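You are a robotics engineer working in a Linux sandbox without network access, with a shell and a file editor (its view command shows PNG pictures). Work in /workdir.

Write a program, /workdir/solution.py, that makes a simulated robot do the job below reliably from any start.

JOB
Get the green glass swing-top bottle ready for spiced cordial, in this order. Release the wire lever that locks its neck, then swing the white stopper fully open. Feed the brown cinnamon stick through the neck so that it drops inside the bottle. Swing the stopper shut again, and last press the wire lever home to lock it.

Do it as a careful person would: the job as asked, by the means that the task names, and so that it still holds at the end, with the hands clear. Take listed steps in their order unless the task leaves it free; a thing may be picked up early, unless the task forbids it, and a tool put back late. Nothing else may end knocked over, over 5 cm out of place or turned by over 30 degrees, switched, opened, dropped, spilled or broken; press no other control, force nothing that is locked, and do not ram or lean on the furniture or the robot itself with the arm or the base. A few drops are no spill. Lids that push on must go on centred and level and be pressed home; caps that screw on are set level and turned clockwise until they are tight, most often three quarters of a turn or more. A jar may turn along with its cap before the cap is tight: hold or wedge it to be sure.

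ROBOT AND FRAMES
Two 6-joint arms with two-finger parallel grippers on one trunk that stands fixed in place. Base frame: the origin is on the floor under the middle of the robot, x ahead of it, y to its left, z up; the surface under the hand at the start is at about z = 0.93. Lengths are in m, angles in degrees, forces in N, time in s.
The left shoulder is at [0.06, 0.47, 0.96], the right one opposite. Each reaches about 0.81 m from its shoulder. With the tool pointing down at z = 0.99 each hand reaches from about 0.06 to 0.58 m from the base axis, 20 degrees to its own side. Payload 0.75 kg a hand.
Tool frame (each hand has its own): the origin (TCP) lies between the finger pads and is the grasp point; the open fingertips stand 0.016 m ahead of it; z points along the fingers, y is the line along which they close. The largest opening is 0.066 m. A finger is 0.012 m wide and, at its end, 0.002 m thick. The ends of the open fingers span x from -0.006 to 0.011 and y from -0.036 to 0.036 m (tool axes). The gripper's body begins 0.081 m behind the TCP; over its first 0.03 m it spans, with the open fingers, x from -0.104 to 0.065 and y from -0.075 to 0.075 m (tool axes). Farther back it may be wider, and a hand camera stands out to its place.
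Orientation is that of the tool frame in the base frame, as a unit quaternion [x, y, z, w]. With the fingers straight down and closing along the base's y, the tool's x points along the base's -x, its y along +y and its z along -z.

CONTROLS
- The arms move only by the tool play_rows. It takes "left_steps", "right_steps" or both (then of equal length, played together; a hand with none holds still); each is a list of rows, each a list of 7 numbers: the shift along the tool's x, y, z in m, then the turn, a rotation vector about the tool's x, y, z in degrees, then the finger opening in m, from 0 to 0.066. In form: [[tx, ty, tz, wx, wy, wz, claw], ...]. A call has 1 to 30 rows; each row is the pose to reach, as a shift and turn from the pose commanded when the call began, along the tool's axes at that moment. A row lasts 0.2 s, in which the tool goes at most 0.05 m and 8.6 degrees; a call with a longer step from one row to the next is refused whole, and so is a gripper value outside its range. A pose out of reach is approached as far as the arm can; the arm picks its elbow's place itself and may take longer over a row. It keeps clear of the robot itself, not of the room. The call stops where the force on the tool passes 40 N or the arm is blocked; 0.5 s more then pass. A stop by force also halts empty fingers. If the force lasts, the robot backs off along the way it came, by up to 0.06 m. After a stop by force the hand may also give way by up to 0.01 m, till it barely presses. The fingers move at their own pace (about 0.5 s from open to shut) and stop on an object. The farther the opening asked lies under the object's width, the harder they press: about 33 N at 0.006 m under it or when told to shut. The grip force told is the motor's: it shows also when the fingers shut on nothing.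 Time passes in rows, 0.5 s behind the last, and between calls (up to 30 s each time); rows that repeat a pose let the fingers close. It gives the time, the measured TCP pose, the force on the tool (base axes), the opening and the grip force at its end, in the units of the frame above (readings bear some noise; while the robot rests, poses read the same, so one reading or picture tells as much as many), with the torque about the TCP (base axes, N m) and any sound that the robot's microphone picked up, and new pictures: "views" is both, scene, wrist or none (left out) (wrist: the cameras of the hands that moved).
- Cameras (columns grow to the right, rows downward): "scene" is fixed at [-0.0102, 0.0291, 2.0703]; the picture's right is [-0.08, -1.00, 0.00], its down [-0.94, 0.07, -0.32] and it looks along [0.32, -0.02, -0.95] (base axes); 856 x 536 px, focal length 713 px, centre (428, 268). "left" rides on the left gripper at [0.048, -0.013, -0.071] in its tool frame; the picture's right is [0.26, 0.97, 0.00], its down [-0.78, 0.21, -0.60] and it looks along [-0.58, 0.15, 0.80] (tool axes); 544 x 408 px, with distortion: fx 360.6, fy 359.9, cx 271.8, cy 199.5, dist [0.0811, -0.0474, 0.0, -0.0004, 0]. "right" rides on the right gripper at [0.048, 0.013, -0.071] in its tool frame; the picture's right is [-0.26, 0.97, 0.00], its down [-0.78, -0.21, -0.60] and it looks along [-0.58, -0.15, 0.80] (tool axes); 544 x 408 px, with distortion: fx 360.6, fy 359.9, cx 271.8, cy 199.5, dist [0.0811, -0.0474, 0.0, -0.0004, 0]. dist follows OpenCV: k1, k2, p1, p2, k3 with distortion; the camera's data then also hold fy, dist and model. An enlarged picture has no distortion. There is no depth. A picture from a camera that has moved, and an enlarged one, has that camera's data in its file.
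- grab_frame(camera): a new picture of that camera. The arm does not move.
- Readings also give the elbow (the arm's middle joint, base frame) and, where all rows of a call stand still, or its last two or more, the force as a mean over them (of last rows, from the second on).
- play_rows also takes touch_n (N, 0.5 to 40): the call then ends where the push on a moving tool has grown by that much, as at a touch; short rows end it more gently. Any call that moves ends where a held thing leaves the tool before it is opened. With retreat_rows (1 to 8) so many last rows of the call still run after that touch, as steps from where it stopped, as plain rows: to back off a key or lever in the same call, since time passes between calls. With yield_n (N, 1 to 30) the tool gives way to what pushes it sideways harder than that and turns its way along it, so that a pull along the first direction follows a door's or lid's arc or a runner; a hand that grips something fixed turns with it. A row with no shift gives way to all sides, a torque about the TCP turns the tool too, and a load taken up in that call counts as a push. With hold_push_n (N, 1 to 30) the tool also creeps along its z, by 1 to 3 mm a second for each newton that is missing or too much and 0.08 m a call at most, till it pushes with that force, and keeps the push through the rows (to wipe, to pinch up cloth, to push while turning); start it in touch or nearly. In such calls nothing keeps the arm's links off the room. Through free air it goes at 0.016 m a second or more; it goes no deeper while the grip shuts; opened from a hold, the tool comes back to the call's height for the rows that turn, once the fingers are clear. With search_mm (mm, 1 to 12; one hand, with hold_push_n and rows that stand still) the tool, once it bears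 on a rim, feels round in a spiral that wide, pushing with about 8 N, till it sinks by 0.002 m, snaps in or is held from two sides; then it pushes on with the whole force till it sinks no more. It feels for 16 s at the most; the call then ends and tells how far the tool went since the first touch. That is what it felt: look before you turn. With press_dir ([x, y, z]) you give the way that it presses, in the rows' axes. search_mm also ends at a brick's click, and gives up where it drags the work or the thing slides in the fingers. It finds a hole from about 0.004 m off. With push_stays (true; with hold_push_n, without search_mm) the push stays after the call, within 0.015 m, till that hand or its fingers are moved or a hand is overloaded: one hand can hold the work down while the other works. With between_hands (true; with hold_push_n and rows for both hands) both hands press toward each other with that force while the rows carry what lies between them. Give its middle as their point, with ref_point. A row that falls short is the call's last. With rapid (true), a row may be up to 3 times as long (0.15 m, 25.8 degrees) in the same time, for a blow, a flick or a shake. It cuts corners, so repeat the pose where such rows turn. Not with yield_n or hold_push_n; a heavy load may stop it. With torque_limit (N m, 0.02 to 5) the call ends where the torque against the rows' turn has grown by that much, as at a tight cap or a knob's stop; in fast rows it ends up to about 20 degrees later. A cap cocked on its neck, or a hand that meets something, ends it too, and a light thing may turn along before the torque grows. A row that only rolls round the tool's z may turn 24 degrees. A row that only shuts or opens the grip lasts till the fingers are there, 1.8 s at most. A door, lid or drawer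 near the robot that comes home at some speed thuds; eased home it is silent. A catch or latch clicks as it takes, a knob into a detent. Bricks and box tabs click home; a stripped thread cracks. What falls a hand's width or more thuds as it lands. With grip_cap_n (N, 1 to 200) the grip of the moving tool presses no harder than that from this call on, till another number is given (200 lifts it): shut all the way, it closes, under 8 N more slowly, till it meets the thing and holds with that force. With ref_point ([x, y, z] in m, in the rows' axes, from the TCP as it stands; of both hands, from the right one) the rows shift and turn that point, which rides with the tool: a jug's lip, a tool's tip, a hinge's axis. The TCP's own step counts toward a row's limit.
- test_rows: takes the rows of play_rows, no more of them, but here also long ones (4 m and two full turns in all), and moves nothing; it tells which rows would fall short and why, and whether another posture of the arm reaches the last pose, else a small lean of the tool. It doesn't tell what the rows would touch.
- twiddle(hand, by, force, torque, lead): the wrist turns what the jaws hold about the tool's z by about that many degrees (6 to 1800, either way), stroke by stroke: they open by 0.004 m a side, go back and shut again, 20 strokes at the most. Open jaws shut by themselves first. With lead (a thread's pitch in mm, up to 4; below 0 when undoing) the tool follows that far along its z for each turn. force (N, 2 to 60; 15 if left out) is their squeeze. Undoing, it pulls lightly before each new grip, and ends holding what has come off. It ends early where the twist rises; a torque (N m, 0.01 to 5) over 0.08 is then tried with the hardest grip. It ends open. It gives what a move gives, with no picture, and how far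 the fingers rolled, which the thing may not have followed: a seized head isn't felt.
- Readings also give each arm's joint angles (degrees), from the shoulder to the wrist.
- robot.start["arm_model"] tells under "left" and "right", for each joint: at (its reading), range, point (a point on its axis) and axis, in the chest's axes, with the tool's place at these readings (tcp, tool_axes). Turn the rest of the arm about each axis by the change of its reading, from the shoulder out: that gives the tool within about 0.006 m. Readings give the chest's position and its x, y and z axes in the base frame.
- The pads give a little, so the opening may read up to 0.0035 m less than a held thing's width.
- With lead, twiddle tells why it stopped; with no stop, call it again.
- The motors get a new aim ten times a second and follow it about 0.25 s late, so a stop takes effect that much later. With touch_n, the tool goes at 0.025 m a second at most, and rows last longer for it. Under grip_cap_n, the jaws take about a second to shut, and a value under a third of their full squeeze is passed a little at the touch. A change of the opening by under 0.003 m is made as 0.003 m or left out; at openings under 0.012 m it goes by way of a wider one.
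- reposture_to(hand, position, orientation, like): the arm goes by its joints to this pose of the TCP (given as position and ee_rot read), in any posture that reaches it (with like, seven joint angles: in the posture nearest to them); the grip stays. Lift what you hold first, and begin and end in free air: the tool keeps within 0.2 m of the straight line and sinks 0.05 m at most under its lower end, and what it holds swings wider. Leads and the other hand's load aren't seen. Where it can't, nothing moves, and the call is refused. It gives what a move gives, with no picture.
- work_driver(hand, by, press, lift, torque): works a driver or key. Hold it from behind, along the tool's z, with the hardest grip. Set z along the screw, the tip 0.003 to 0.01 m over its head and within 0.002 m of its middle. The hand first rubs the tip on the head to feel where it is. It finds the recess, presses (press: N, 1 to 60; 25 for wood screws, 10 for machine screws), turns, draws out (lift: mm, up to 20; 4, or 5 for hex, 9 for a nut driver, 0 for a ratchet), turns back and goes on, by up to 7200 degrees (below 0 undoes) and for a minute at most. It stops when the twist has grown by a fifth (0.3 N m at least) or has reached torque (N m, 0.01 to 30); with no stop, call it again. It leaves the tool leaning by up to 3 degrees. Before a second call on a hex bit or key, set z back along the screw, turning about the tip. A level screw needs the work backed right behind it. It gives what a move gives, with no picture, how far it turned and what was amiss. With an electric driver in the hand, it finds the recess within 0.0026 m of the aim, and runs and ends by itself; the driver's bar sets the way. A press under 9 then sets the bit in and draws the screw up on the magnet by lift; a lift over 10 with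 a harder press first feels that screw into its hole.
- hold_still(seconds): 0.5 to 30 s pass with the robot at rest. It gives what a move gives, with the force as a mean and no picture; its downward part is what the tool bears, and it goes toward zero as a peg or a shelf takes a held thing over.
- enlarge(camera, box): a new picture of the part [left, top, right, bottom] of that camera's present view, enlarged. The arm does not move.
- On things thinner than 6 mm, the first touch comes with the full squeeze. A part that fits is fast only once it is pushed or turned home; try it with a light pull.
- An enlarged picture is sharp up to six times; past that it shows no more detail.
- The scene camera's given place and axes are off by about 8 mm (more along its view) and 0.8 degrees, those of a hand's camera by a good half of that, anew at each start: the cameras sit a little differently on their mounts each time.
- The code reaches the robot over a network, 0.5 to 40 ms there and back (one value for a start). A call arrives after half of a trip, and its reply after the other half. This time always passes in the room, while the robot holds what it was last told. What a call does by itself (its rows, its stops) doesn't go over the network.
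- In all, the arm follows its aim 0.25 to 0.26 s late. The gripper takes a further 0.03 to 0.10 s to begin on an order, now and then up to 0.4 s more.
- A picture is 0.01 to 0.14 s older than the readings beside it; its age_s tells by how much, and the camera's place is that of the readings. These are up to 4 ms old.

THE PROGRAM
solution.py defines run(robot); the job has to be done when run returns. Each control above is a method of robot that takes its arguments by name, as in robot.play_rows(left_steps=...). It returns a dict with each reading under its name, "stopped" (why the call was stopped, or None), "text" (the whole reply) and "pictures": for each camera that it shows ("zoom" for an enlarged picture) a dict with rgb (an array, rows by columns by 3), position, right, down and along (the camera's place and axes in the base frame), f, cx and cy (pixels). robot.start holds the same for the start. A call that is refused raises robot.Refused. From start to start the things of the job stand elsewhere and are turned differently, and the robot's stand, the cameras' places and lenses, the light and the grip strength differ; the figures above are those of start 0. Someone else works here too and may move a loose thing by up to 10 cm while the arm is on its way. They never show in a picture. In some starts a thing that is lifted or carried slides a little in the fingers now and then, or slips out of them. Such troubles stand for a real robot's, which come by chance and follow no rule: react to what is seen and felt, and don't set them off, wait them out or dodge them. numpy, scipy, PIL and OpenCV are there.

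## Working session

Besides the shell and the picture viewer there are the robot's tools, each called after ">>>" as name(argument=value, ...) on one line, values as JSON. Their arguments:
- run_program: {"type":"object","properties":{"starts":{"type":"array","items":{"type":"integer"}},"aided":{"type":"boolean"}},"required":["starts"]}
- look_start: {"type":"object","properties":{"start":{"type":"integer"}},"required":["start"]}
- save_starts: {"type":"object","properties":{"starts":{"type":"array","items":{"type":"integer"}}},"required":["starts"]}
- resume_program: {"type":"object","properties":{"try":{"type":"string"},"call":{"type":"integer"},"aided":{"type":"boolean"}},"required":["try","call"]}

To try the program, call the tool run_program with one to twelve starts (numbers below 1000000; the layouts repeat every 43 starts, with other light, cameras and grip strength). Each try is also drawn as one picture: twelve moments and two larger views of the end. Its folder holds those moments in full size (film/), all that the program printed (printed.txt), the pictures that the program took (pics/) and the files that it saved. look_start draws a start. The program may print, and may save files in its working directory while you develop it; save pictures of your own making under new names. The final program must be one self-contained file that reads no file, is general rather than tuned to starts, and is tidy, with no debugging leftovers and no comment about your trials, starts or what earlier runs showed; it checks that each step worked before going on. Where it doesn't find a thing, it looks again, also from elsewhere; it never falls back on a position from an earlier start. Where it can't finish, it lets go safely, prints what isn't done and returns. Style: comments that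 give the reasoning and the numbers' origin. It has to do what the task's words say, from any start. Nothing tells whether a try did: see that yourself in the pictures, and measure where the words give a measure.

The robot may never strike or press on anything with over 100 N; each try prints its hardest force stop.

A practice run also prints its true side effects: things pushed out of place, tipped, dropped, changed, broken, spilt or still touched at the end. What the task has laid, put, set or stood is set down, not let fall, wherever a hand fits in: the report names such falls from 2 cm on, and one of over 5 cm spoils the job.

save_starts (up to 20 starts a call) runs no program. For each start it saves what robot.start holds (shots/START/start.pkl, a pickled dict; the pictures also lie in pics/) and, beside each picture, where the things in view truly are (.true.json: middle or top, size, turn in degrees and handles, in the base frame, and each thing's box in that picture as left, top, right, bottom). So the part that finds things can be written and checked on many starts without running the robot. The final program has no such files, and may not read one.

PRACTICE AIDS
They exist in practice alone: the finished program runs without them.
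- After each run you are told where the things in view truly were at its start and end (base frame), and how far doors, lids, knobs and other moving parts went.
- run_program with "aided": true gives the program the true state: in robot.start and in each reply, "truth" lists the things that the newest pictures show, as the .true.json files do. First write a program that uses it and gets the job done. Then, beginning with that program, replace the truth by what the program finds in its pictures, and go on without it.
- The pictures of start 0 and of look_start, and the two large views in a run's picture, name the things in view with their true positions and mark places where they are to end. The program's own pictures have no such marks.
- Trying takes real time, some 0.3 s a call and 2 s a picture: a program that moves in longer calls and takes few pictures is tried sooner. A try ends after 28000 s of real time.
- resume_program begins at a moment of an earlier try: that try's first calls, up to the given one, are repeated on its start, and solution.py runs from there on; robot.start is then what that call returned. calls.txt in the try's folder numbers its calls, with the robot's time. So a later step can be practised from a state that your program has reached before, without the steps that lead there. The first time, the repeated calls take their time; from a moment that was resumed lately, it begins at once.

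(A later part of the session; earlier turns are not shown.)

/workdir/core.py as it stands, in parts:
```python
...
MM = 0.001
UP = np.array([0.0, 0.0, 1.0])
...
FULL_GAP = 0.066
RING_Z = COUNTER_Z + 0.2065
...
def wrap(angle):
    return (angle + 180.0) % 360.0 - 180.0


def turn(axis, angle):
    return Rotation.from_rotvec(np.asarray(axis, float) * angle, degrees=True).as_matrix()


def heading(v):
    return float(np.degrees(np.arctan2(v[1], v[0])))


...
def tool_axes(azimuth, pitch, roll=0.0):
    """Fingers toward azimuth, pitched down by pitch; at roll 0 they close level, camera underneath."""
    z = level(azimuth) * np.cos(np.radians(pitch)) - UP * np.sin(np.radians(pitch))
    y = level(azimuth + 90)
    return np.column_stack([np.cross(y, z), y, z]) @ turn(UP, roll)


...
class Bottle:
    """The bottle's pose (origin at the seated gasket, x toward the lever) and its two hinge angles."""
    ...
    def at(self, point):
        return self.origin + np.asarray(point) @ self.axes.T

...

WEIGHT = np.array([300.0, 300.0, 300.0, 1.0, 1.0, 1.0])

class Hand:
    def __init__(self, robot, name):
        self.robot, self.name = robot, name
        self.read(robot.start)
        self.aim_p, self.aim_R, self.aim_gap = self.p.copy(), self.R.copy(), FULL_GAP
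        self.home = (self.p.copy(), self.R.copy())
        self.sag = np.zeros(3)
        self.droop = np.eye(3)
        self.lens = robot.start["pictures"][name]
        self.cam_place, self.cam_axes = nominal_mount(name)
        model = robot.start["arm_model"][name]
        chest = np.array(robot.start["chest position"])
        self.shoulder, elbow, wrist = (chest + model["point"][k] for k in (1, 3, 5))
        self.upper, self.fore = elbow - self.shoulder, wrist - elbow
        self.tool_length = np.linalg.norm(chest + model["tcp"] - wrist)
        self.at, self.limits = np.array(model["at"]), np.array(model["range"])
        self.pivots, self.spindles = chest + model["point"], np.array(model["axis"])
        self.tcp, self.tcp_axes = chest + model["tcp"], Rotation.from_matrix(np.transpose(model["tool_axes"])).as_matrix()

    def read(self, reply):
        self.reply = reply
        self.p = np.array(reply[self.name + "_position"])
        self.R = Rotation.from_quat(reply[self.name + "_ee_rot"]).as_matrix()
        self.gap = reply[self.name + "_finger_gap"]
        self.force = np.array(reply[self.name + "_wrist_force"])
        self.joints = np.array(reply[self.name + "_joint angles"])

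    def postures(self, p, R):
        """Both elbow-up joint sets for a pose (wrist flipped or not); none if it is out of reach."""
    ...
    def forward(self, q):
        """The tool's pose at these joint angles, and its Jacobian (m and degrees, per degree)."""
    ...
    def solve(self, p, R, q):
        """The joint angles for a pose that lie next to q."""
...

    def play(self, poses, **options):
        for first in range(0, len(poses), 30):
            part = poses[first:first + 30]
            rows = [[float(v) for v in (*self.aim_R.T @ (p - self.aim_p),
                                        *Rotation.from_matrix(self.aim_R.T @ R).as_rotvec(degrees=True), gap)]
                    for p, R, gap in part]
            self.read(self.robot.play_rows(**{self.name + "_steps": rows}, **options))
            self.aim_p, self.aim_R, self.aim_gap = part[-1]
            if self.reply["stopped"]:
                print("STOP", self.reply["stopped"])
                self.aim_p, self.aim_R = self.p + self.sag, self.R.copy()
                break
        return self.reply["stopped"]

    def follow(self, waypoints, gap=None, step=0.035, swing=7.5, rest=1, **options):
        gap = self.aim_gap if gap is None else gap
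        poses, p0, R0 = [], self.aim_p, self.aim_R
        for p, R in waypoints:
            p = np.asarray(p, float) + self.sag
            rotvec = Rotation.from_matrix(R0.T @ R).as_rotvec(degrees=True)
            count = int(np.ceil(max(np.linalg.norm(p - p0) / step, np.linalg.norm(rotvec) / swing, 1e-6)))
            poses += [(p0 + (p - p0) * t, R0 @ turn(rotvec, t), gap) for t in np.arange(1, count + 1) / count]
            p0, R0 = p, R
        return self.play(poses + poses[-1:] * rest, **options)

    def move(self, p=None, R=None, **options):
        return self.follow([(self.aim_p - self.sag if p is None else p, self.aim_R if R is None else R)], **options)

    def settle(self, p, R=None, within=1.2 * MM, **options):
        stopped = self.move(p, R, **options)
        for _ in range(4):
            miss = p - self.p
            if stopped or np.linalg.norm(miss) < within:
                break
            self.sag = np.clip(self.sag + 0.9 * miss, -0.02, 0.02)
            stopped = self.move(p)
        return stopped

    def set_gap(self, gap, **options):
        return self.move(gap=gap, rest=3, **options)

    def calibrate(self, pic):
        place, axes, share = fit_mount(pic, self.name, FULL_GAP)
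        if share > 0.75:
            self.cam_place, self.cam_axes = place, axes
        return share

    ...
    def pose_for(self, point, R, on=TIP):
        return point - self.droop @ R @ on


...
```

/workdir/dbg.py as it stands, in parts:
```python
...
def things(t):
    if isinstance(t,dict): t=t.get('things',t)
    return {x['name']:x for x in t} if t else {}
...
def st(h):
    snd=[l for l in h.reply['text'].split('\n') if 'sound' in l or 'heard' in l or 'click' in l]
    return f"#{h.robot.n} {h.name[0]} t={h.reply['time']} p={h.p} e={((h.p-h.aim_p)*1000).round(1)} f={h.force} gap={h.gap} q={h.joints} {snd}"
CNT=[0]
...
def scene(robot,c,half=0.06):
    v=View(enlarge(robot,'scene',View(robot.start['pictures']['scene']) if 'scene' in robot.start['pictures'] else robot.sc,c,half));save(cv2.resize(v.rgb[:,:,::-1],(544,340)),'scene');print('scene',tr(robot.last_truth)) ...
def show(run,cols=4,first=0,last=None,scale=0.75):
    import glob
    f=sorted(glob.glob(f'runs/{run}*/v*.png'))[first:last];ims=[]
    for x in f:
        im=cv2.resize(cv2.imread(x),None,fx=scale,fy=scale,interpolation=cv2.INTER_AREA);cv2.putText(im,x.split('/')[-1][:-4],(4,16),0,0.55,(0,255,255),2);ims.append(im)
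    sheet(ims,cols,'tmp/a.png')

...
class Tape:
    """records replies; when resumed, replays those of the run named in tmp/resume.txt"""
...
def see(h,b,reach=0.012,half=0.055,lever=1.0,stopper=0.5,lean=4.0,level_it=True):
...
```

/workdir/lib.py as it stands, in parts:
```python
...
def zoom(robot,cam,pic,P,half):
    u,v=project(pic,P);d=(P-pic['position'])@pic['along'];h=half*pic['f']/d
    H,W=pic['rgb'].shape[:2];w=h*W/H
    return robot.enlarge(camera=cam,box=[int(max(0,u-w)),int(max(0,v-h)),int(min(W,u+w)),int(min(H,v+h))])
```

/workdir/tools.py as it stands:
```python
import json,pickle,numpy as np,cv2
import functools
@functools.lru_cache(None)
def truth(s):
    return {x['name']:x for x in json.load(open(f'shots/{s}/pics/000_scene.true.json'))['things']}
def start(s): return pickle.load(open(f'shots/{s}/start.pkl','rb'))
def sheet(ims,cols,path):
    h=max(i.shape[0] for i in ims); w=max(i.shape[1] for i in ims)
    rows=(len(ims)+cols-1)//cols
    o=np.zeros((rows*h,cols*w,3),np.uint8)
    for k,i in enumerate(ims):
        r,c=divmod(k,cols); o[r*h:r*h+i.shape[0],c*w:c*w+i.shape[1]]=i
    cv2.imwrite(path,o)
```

View /workdir/tmp/a.png

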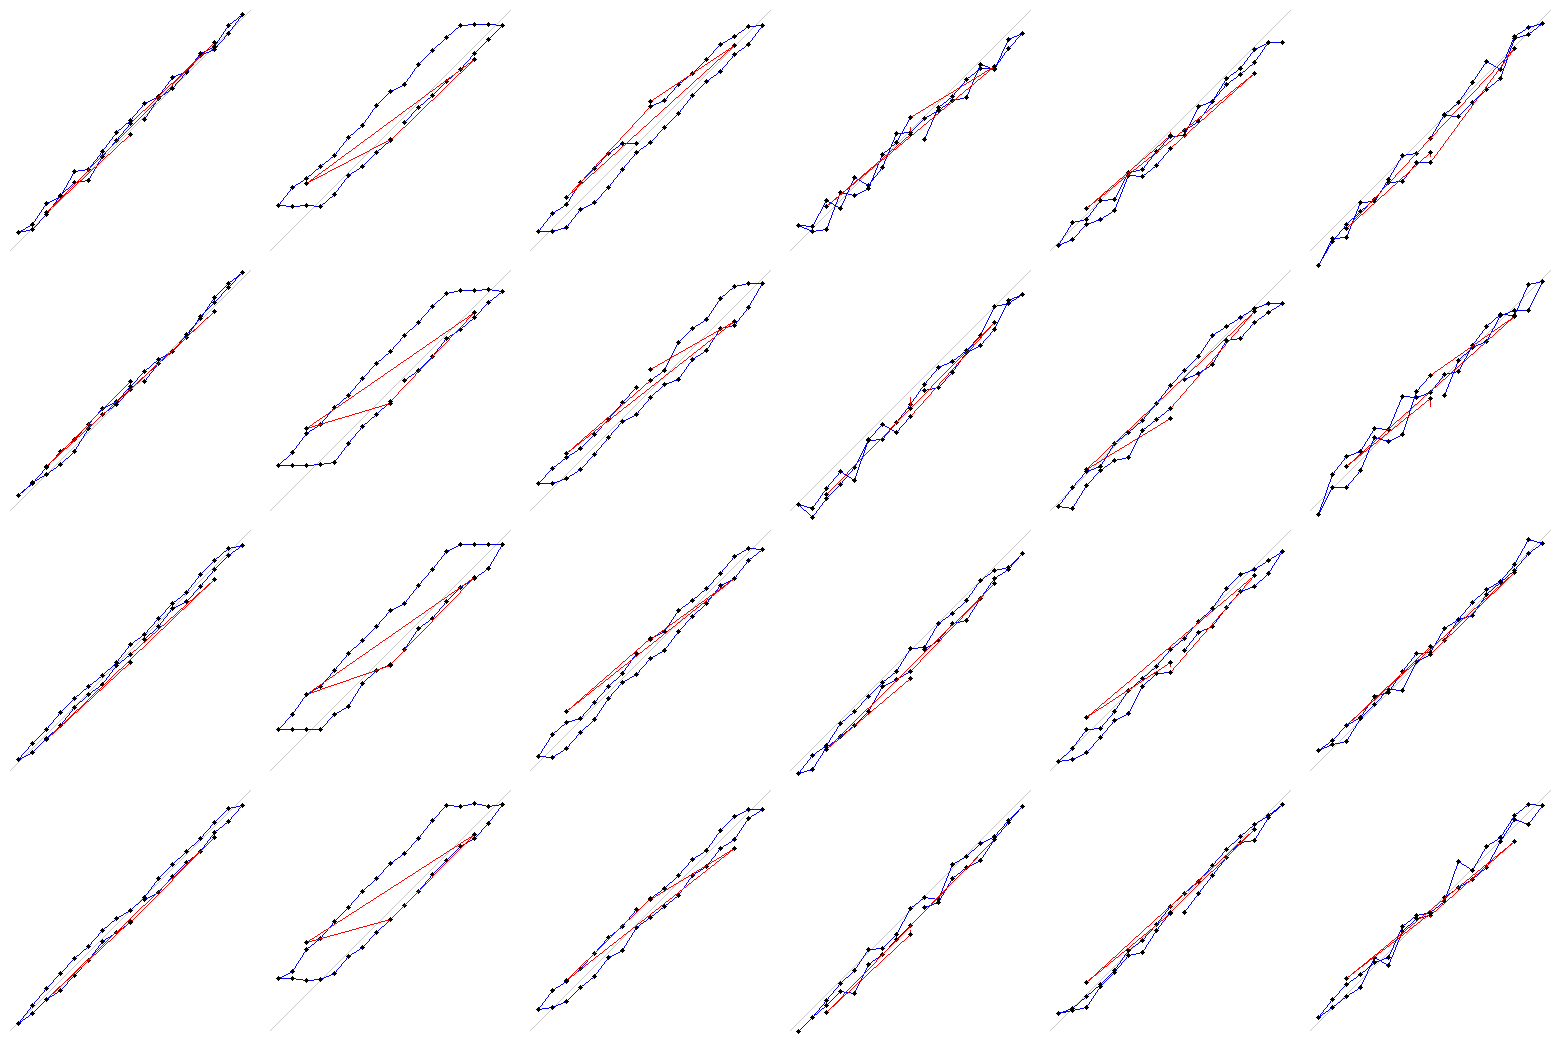

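```bash
cd /workdir
python3 - <<'E'
from dbg import *
for s in range(60):
    T=truth(s);b=np.array(T['apple bottle']['centre']);k=np.array(T['cinnamon stick']['centre'])
    r=k-[0.06,-0.47,0];l=b-[0.06,0.47,0];rb=b-[0.06,-0.47,0]
    ang=abs((T['cinnamon stick']['yaw']+90-heading(r)+90)%180-90)
    near=min([(np.hypot(*(np.array(x['centre'])-k)[:2]),n) for n,x in T.items() if not n.startswith(('apple','cinna','drawer')) and x['centre'][2]>0.92]+[(9,'')])
    print(s,f"b {b[0]:.2f} {b[1]:.2f} dl {np.hypot(*l[:2]):.2f} dr {np.hypot(*rb[:2]):.2f} psi {wrap(T['apple bottle']['yaw']-90):.0f} | k {k[0]:.2f} {k[1]:.2f} d {np.hypot(*r[:2]):.2f} ang {ang:.0f} kb {np.hypot(*(k-b)[:2]):.2f} {near[0]:.2f} {near[1][:8]}")
E
```

```text
0 b 0.35 -0.03 dl 0.58 dr 0.53 psi 167 | k 0.42 -0.23 d 0.44 ang 84 kb 0.21 0.37 coffee m
1 b 0.46 0.00 dl 0.61 dr 0.62 psi -94 | k 0.59 -0.15 d 0.62 ang 41 kb 0.20 0.40 grounds 
2 b 0.52 0.04 dl 0.63 dr 0.69 psi 152 | k 0.51 -0.29 d 0.48 ang 47 kb 0.34 0.20 grounds 
3 b 0.44 0.01 dl 0.60 dr 0.61 psi 63 | k 0.59 -0.20 d 0.59 ang 9 kb 0.25 9.00 
4 b 0.44 0.07 dl 0.55 dr 0.66 psi 64 | k 0.29 -0.15 d 0.39 ang 25 kb 0.27 0.41 coffee m
5 b 0.48 0.02 dl 0.61 dr 0.65 psi -114 | k 0.34 -0.17 d 0.41 ang 78 kb 0.24 0.40 grounds 
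6 b 0.53 0.09 dl 0.60 dr 0.73 psi -116 | k 0.43 -0.14 d 0.49 ang 33 kb 0.25 0.33 grounds 
7 b 0.45 0.04 dl 0.58 dr 0.64 psi -85 | k 0.62 -0.16 d 0.64 ang 5 kb 0.26 0.29 grounds 
8 b 0.36 0.04 dl 0.52 dr 0.59 psi 169 | k 0.35 -0.12 d 0.45 ang 43 kb 0.16 0.40 grounds 
9 b 0.49 0.07 dl 0.59 dr 0.69 psi 117 | k 0.50 -0.36 d 0.46 ang 86 kb 0.43 0.29 coffee m
10 b 0.50 -0.00 dl 0.64 dr 0.64 psi 70 | k 0.56 -0.18 d 0.58 ang 84 kb 0.19 0.41 coffee c
11 b 0.44 0.07 dl 0.55 dr 0.66 psi 115 | k 0.36 -0.25 d 0.38 ang 45 kb 0.33 0.27 grounds 
12 b 0.40 0.11 dl 0.49 dr 0.67 psi -174 | k 0.37 -0.17 d 0.43 ang 23 kb 0.28 0.39 grounds 
13 b 0.53 0.09 dl 0.61 dr 0.73 psi -162 | k 0.51 -0.21 d 0.52 ang 45 kb 0.29 0.27 grounds 
14 b 0.54 0.05 dl 0.64 dr 0.71 psi -26 | k 0.34 -0.08 d 0.48 ang 76 kb 0.24 0.42 coffee m
15 b 0.42 0.06 dl 0.55 dr 0.64 psi -81 | k 0.52 -0.22 d 0.53 ang 10 kb 0.30 0.26 grounds 
16 b 0.38 0.01 dl 0.57 dr 0.58 psi 158 | k 0.45 -0.05 d 0.58 ang 43 kb 0.09 0.47 grounds 
17 b 0.62 0.13 dl 0.66 dr 0.82 psi 18 | k 0.48 -0.24 d 0.48 ang 22 kb 0.40 0.30 grounds 
18 b 0.58 0.14 dl 0.62 dr 0.80 psi 52 | k 0.48 -0.10 d 0.56 ang 10 kb 0.26 0.46 coffee m
19 b 0.43 -0.02 dl 0.61 dr 0.58 psi 100 | k 0.37 -0.12 d 0.47 ang 7 kb 0.11 0.51 grounds 
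20 b 0.36 0.09 dl 0.48 dr 0.63 psi -120 | k 0.34 -0.16 d 0.42 ang 82 kb 0.25 0.50 coffee m
21 b 0.45 0.01 dl 0.61 dr 0.61 psi 146 | k 0.43 -0.27 d 0.42 ang 31 kb 0.28 0.37 coffee m
22 b 0.34 0.08 dl 0.48 dr 0.62 psi -148 | k 0.46 -0.07 d 0.57 ang 34 kb 0.19 0.48 coffee m
23 b 0.37 0.02 dl 0.55 dr 0.58 psi -10 | k 0.46 -0.06 d 0.58 ang 10 kb 0.12 0.43 grounds 
24 b 0.49 0.04 dl 0.61 dr 0.67 psi 152 | k 0.46 -0.12 d 0.53 ang 3 kb 0.17 0.55 pistachi
25 b 0.45 0.05 dl 0.58 dr 0.65 psi -17 | k 0.42 -0.17 d 0.47 ang 89 kb 0.22 0.43 grounds 
26 b 0.62 0.16 dl 0.64 dr 0.84 psi 120 | k 0.50 -0.04 d 0.62 ang 89 kb 0.23 0.47 coffee m
27 b 0.50 0.01 dl 0.63 dr 0.65 psi 94 | k 0.44 -0.10 d 0.53 ang 7 kb 0.12 0.40 grounds 
28 b 0.49 0.08 dl 0.58 dr 0.69 psi 169 | k 0.56 -0.23 d 0.55 ang 0 kb 0.31 0.33 grounds 
29 b 0.39 -0.06 dl 0.62 dr 0.53 psi -75 | k 0.38 -0.24 d 0.39 ang 19 kb 0.18 0.34 grounds 
30 b 0.51 0.12 dl 0.57 dr 0.75 psi 106 | k 0.43 -0.23 d 0.44 ang 61 kb 0.36 0.39 coffee m
31 b 0.37 -0.02 dl 0.58 dr 0.55 psi -131 | k 0.57 -0.12 d 0.62 ang 57 kb 0.22 0.34 grounds 
32 b 0.46 0.03 dl 0.60 dr 0.64 psi 60 | k 0.40 -0.08 d 0.52 ang 16 kb 0.12 0.54 coffee m
33 b 0.38 0.10 dl 0.50 dr 0.65 psi 57 | k 0.40 -0.19 d 0.44 ang 28 kb 0.28 0.35 grounds 
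34 b 0.51 0.09 dl 0.59 dr 0.72 psi -86 | k 0.33 -0.27 d 0.34 ang 76 kb 0.40 0.44 coffee m
35 b 0.49 0.12 dl 0.55 dr 0.73 psi -180 | k 0.33 -0.24 d 0.36 ang 62 kb 0.39 0.37 grounds 
36 b 0.54 -0.05 dl 0.71 dr 0.64 psi 23 | k 0.35 -0.07 d 0.50 ang 86 kb 0.19 0.47 grounds 
37 b 0.50 0.07 dl 0.60 dr 0.69 psi 142 | k 0.64 -0.28 d 0.61 ang 13 kb 0.37 9.00 
38 b 0.43 0.04 dl 0.57 dr 0.63 psi 169 | k 0.44 -0.09 d 0.54 ang 15 kb 0.13 0.57 pistachi
39 b 0.59 -0.06 dl 0.75 dr 0.67 psi -7 | k 0.35 -0.18 d 0.41 ang 47 kb 0.26 0.56 grey bow
40 b 0.49 0.02 dl 0.62 dr 0.65 psi 21 | k 0.45 -0.10 d 0.54 ang 26 kb 0.12 0.47 grounds 
41 b 0.46 0.04 dl 0.59 dr 0.64 psi -28 | k 0.56 -0.17 d 0.58 ang 84 kb 0.22 0.60 pistachi
42 b 0.50 0.07 dl 0.60 dr 0.70 psi -148 | k 0.38 -0.16 d 0.45 ang 13 kb 0.26 0.33 coffee m
43 b 0.35 -0.03 dl 0.58 dr 0.53 psi 167 | k 0.42 -0.23 d 0.44 ang 84 kb 0.21 0.31 grounds 
44 b 0.46 0.00 dl 0.61 dr 0.62 psi -94 | k 0.59 -0.15 d 0.62 ang 41 kb 0.20 0.46 coffee m
45 b 0.52 0.04 dl 0.63 dr 0.69 psi 152 | k 0.51 -0.29 d 0.48 ang 47 kb 0.34 0.20 grounds 
46 b 0.44 0.01 dl 0.60 dr 0.61 psi 63 | k 0.59 -0.20 d 0.59 ang 9 kb 0.25 9.00 
47 b 0.44 0.07 dl 0.55 dr 0.66 psi 64 | k 0.29 -0.15 d 0.39 ang 25 kb 0.27 0.41 coffee m
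48 b 0.48 0.02 dl 0.61 dr 0.65 psi -114 | k 0.34 -0.17 d 0.41 ang 78 kb 0.24 0.40 grounds 
49 b 0.53 0.09 dl 0.60 dr 0.73 psi -116 | k 0.43 -0.14 d 0.49 ang 33 kb 0.25 0.33 grounds 
50 b 0.45 0.04 dl 0.58 dr 0.64 psi -85 | k 0.62 -0.16 d 0.64 ang 5 kb 0.26 0.29 grounds 
51 b 0.36 0.04 dl 0.52 dr 0.59 psi 169 | k 0.35 -0.12 d 0.45 ang 43 kb 0.16 0.40 grounds 
52 b 0.49 0.07 dl 0.59 dr 0.69 psi 117 | k 0.50 -0.36 d 0.46 ang 86 kb 0.43 0.29 coffee m
53 b 0.50 -0.00 dl 0.64 dr 0.64 psi 70 | k 0.56 -0.18 d 0.58 ang 84 kb 0.19 0.41 coffee c
54 b 0.44 0.07 dl 0.55 dr 0.66 psi 115 | k 0.36 -0.25 d 0.38 ang 45 kb 0.33 0.27 grounds 
55 b 0.40 0.11 dl 0.49 dr 0.67 psi -174 | k 0.37 -0.17 d 0.43 ang 23 kb 0.28 0.39 grounds 
56 b 0.53 0.09 dl 0.61 dr 0.73 psi -162 | k 0.51 -0.21 d 0.52 ang 45 kb 0.29 0.27 grounds 
57 b 0.54 0.05 dl 0.64 dr 0.71 psi -26 | k 0.34 -0.08 d 0.48 ang 76 kb 0.24 0.42 coffee m
58 b 0.42 0.06 dl 0.55 dr 0.64 psi -81 | k 0.52 -0.22 d 0.53 ang 10 kb 0.30 0.26 grounds 
59 b 0.38 0.01 dl 0.57 dr 0.58 psi 158 | k 0.45 -0.05 d 0.58 ang 43 kb 0.09 0.53 coffee m
```

```bash
cd /workdir; python3 - <<'E'
s=open('core.py').read()
a=s.index('    def play(self, poses'); b=s.index('    def calibrate')
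s=s[:a]+'''    def play(self, poses, **options):
        for first in range(0, len(poses), 30):
            part = poses[first:first + 30]
            rows = [[float(v) for v in (*self.aim_R.T @ (p - self.aim_p),
                                        *Rotation.from_matrix(self.aim_R.T @ R).as_rotvec(degrees=True), gap)]
                    for p, R, gap in part]
            self.read(self.robot.play_rows(**{self.name + "_steps": rows}, **options))
            self.aim_p, self.aim_R, self.aim_gap = part[-1]
            if self.reply["stopped"]:
                print("STOP", self.reply["stopped"])
                self.goal = self.q
                self.aim_p, self.aim_R, _ = self.forward(self.q - self.sag + self.side * FRICTION)
                break
        return self.reply["stopped"]

    def follow(self, waypoints, gap=None, step=0.025, swing=5.0, rest=1, free=True, **options):
        gap = self.aim_gap if gap is None else gap
        poses, q = [], self.q if free else self.goal
        p0, R0, _ = self.forward(q)
        for p, R in waypoints:
            rotvec = Rotation.from_matrix(R0.T @ R).as_rotvec(degrees=True)
            count = int(np.ceil(max(np.linalg.norm(p - p0) / step, np.linalg.norm(rotvec) / swing, 1e-6)))
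            for t in np.arange(1, count + 1) / count:
                q, before = self.solve(p0 + (p - p0) * t, R0 @ turn(rotvec, t), q), q
                self.side = np.where(np.abs(q - before) > 0.04, np.sign(q - before), self.side)
                poses.append((*self.forward(q - self.sag + self.side * FRICTION)[:2], gap))
            p0, R0 = p, R
        self.goal = q
        stopped = self.play(poses + poses[-1:] * rest, **options)
        if free and not stopped:
            self.sag = self.sag + 0.8 * np.clip(self.q - self.goal, -1, 1)
        return stopped

    def move(self, p=None, R=None, **options):
        p0, R0, _ = self.forward(self.goal)
        return self.follow([(p0 if p is None else p, R0 if R is None else R)], **options)

    def settle(self, p, R=None, within=1.2 * MM, **options):
        stopped = self.move(p, R, **options)
        log = [(self.p - p) * 1000]
        for _ in range(3):
            if stopped or np.linalg.norm(p - self.p) < within:
                break
            stopped = self.move()
            log.append((self.p - p) * 1000)
        print("   settle", *np.round(log, 1))
        return stopped

    def set_gap(self, gap, **options):
        return self.play([(self.aim_p, self.aim_R, gap)] * 3, **options)

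    def reposture(self, p, R, like):
        p_aim, R_aim, _ = self.forward(like - self.sag)
        self.read(self.robot.reposture_to(hand=self.name, position=p_aim.tolist(),
                                          orientation=Rotation.from_matrix(R_aim).as_quat().tolist(), like=like.tolist()))
        self.aim_p, self.aim_R, self.goal = p_aim, R_aim, self.q

'''+s[b:]
s=s.replace('''        return point - self.droop @ R @ on
''','''        return point - R @ on, self.droop.T @ R
''')
s=s.replace('''        self.read(robot.start)
        self.aim_p, self.aim_R, self.aim_gap = self.p.copy(), self.R.copy(), FULL_GAP
        self.home = (self.p.copy(), self.R.copy())
        self.sag = np.zeros(3)
''','''        self.sag, self.side = np.array([0, 0.5, 0, 0.1, 0, -0.2, 0]), np.zeros(7)
''')
s=s.replace('''Rotation.from_matrix(np.transpose(model["tool_axes"])).as_matrix()
''','''Rotation.from_matrix(np.transpose(model["tool_axes"])).as_matrix()
        self.read(robot.start)
        self.aim_p, self.aim_R, self.aim_gap = self.p, self.R, FULL_GAP
        self.home = self.goal = self.q
''')
s=s.replace('''        self.joints = np.array(reply[self.name + "_joint angles"])
''','''        self.q = self.solve(self.p, self.R, np.array(reply[self.name + "_joint angles"]))
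''')
s=s.replace('''WEIGHT = np.array([300.0''','''FRICTION = np.array([0.1, 0.75, 0, 0.33, 0.12, 0.15, 0.1])
WEIGHT = np.array([300.0''')
open('core.py','w').write(s)
s=open('dbg.py').read()
s=s.replace("e={((h.p-h.aim_p)*1000).round(1)} f={h.force} gap={h.gap} q={h.joints}","e={((h.p-h.forward(h.goal)[0])*1000).round(1)} f={h.force} gap={h.gap} q={h.q.round(0)}")
open('dbg.py','w').write(s)
E
cat > solution.py <<'E'
import sys
sys.path.insert(0,'/workdir')
from dbg import *
def goto(h,p,R):
    q=h.postures(p,R)[1];h.reposture(p,R,h.solve(p,R,q));print(st(h))
def run(robot):
    robot=Tape(robot)
    T=things(robot.start['truth']);b=T['apple bottle'];c=np.array([*b['centre'][:2],RING_Z]);psi=wrap(b['yaw']-90)
    L,R=Hand(robot,'left'),Hand(robot,'right')
    for h in (L,R): print(h.calibrate(h.lens),h.cam_place)
    A=tool_axes(psi-45,0);bl=Bottle(c,turn(UP,psi))
    goto(L,*L.pose_for(bl.origin-UP*0.04-A[:,2]*0.14,A))
    for d,reach in ((0.11,0.035),(0.045,0.015)):
        L.settle(*L.pose_for(bl.origin-UP*0.065-A[:,2]*d,A))
        bl=see(L,bl,reach)
    L.settle(*L.pose_for(bl.origin-UP*0.065,A,[0.0028,0,0.004]),step=0.01);print(st(L));bl=see(L,bl)
    L.set_gap(0.0);print(st(L));bl=see(L,bl);scene(robot,c)
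    A=tool_axes(psi+125,0,-90);br=Bottle(c,turn(UP,psi));z=A[:,2]
    corner=np.array([-0.0022,0.033,0.016])
    goto(R,*R.pose_for(br.at([0.024,0,-0.04])-z*0.12,A,corner))
    for d,reach in ((0.08,0.035),(0.02,0.015)):
        R.settle(*R.pose_for(br.at([0.024,-0.002,-0.047])-z*d,A,corner))
        br=see(R,br,reach)
    R.settle(*R.pose_for(br.at([0.0235,-0.002,-0.047]),A,corner),step=0.006);print(st(R));br=see(R,br);scene(robot,c)
    for x,zz in ((0.024,-0.041),(0.026,-0.036),(0.028,-0.028),(0.029,-0.018),(0.029,-0.008),(0.029,-0.003)):
        R.move(*R.pose_for(br.at([x,-0.002,zz]),A,corner),step=0.003,free=False);print(zz,st(R));L.read(R.reply);print(L.force);br=see(R,br,lever=15)
    R.move(*R.pose_for(br.at([0.029,-0.002,-0.012])-z*0.03,A,corner),step=0.01);br=see(R,br,lever=15);scene(robot,c)
E
```

```text
(no output)
```

>>> run_program(starts=[23], aided=true)

```text
start 23: the program crashed; ended at 11 s after 10 calls; force stops 0; side effects: none; picture: runs/011_start23/film.png
truly, at the start (base frame, m): apple bottle wire lever middle [0.388, 0.018, 1.107], turned to -0.0 degrees (shut 0.0, open 60.0); apple bottle stopper middle [0.371, 0.021, 1.142], turned to -0.0 degrees (shut 0.0, open 130.0); cinnamon stick middle [0.459, -0.055, 0.934], turned 146.0 degrees; apple bottle middle [0.372, 0.021, 1.032], turned 80.0 degrees; coffee mill crank middle [0.66, -0.506, 1.119], turned to -0.0 degrees (shut 0.0, open 360.0); pistachio middle [0.613, 0.497, 0.941], turned -86.0 degrees; pistachio middle [0.619, 0.474, 0.942], turned -68.0 degrees; pistachio middle [0.617, 0.527, 0.942], turned 174.0 degrees; pistachio middle [0.626, 0.484, 0.941], turned -33.0 degrees; grey bowl middle [0.635, 0.497, 0.962], turned 0.0 degrees; pistachio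 middle [0.624, 0.516, 0.941], turned -148.0 degrees; pistachio middle [0.634, 0.469, 0.942], turned 30.0 degrees; pistachio middle [0.636, 0.497, 0.941], turned 92.0 degrees; grounds cup middle [0.636, -0.45, 0.967], turned -90.0 degrees; coffee mill middle [0.66, -0.45, 1.011], turned -90.0 degrees; pistachio middle [0.635, 0.531, 0.943], turned 116.0 degrees
truly, at the end (base frame, m): apple bottle wire lever middle [0.388, 0.018, 1.107], turned to -0.0 degrees (shut 0.0, open 60.0); apple bottle stopper middle [0.371, 0.021, 1.142], turned to -0.0 degrees (shut 0.0, open 130.0); cinnamon stick middle [0.459, -0.055, 0.934], turned 146.0 degrees; apple bottle middle [0.372, 0.021, 1.032], turned 80.0 degrees; drawer unit top drawer middle [0.469, 0.068, 0.762], slid to 0.0 (shut 0.0, open 0.4); coffee mill crank middle [0.66, -0.506, 1.119], turned to -0.0 degrees (shut 0.0, open 360.0); grounds cup middle [0.636, -0.45, 0.967], turned -90.0 degrees; coffee mill middle [0.66, -0.45, 1.011], turned -90.0 degrees; coffee canister middle [0.63, -0.62, 0.97], turned -90.0 degrees; baking cabinet top drawer middle [0.473, -0.594, 0.766], slid to 0.0 (shut 0.0, open 0.4)
truly, parts that move: apple bottle wire lever turns from 0 (shut) to 60 (open) degrees: -0 at the start, -0 to -0 on the way, -0 at the end; apple bottle stopper turns from 0 (shut) to 130 (open) degrees: -0 at the start, -0 to -0 on the way, -0 at the end; coffee mill crank turns from 0 (shut) to 360 (open) degrees: -0 at the start, -0 to -0 on the way, -0 at the end; drawer unit top drawer slides from 0 (shut) to 400 (open) mm: 0 at the start, 0 to 0 on the way, 0 at the end; baking cabinet top drawer slides from 0 (shut) to 400 (open) mm: 0 at the start, 0 to 0 on the way, 0 at the end
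0.9428571428571428 [ 0.0467 -0.0095 -0.0739]
0.9714285714285714 [ 0.0446  0.0053 -0.0696]
#1 l t=3.8 p=[0.2848 0.1477 1.0927] e=[-0. -0.  0.] f=[ 7.8 -9.4  0.4] gap=0.0659 q=[ 55. -22.  -0. 145.   0. -31.  -0.] []
   settle [ 0.1  1.  -5.8] [-0.7 -0.3 -1. ] [-0.1 -0.   0.9]
#5 v1 l d [  8.5 -20.4   5.2] [0.3805 0.0006 1.1417] tilt [-5.2  3.4] psi -11.5 lev -0.6 stop -0.0 S 0.33 c0.45 g0.56 l0.10 b0.44 r0.29  lever=-0.0 stopper=-0.0 bottle [0.372, 0.021, 1.032] y80.0 t0  stick [0.459, -0.055, 0.934] y146.0 t0
   settle [-2.   1.8 -3.1] [ 1.2 -0.4  0.1] [ 0.9 -0.8 -0.4] [ 0.4 -1.1 -1.3]
Traceback (most recent call last):
  File "solution.py", line 15, in run
    bl=see(L,bl,reach)
  File "/workdir/dbg.py", line 73, in see
    if n is None: save(v.rgb[:,:,::-1],h.name);raise Trouble('no fit')
                                               ^^^^^^^^^^^^^^^^^^^^^^^
core.Trouble: no fit
```

```bash
cd /workdir; python3 -c "
from dbg import *
show('011',2,0,None,1.0)"
```

```text
(no output)
```

View /workdir/tmp/a.png

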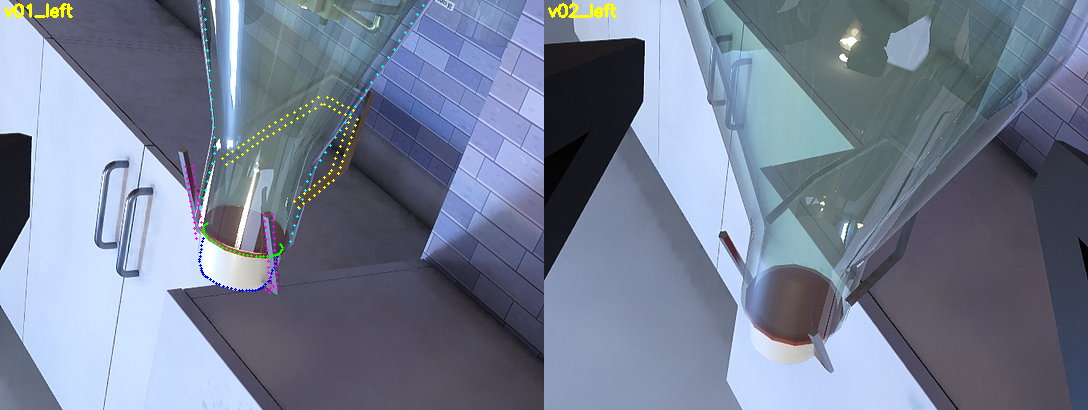

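```bash
cd /workdir; python3 - <<'E'
from dbg import *
a=cv2.imread('runs/011_start23/v02_left.png')[200:400,150:380]
f=sorted(glob.glob('runs/009_start16/pics/*zoom.png'));print(f)
b=cv2.imread(f[6])[80:280,250:480]
c=cv2.imread(sorted(glob.glob('runs/011_start23/pics/*zoom.png'))[0])[120:320,130:360]
d=cv2.imread(f[5])[20:220,270:500]
sheet([cv2.resize(i,None,fx=3,fy=3,interpolation=cv2.INTER_CUBIC) for i in (a,b,c,d)],2,'tmp/a.png')
E
```

```text
['runs/009_start16/pics/005_zoom.png', 'runs/009_start16/pics/008_zoom.png', 'runs/009_start16/pics/015_zoom.png', 'runs/009_start16/pics/018_zoom.png', 'runs/009_start16/pics/019_zoom.png', 'runs/009_start16/pics/022_zoom.png', 'runs/009_start16/pics/029_zoom.png', 'runs/009_start16/pics/034_zoom.png', 'runs/009_start16/pics/035_zoom.png', 'runs/009_start16/pics/042_zoom.png', 'runs/009_start16/pics/043_zoom.png', 'runs/009_start16/pics/045_zoom.png', 'runs/009_start16/pics/048_zoom.png', 'runs/009_start16/pics/050_zoom.png', 'runs/009_start16/pics/052_zoom.png', 'runs/009_start16/pics/055_zoom.png', 'runs/009_start16/pics/057_zoom.png', 'runs/009_start16/pics/058_zoom.png']
```

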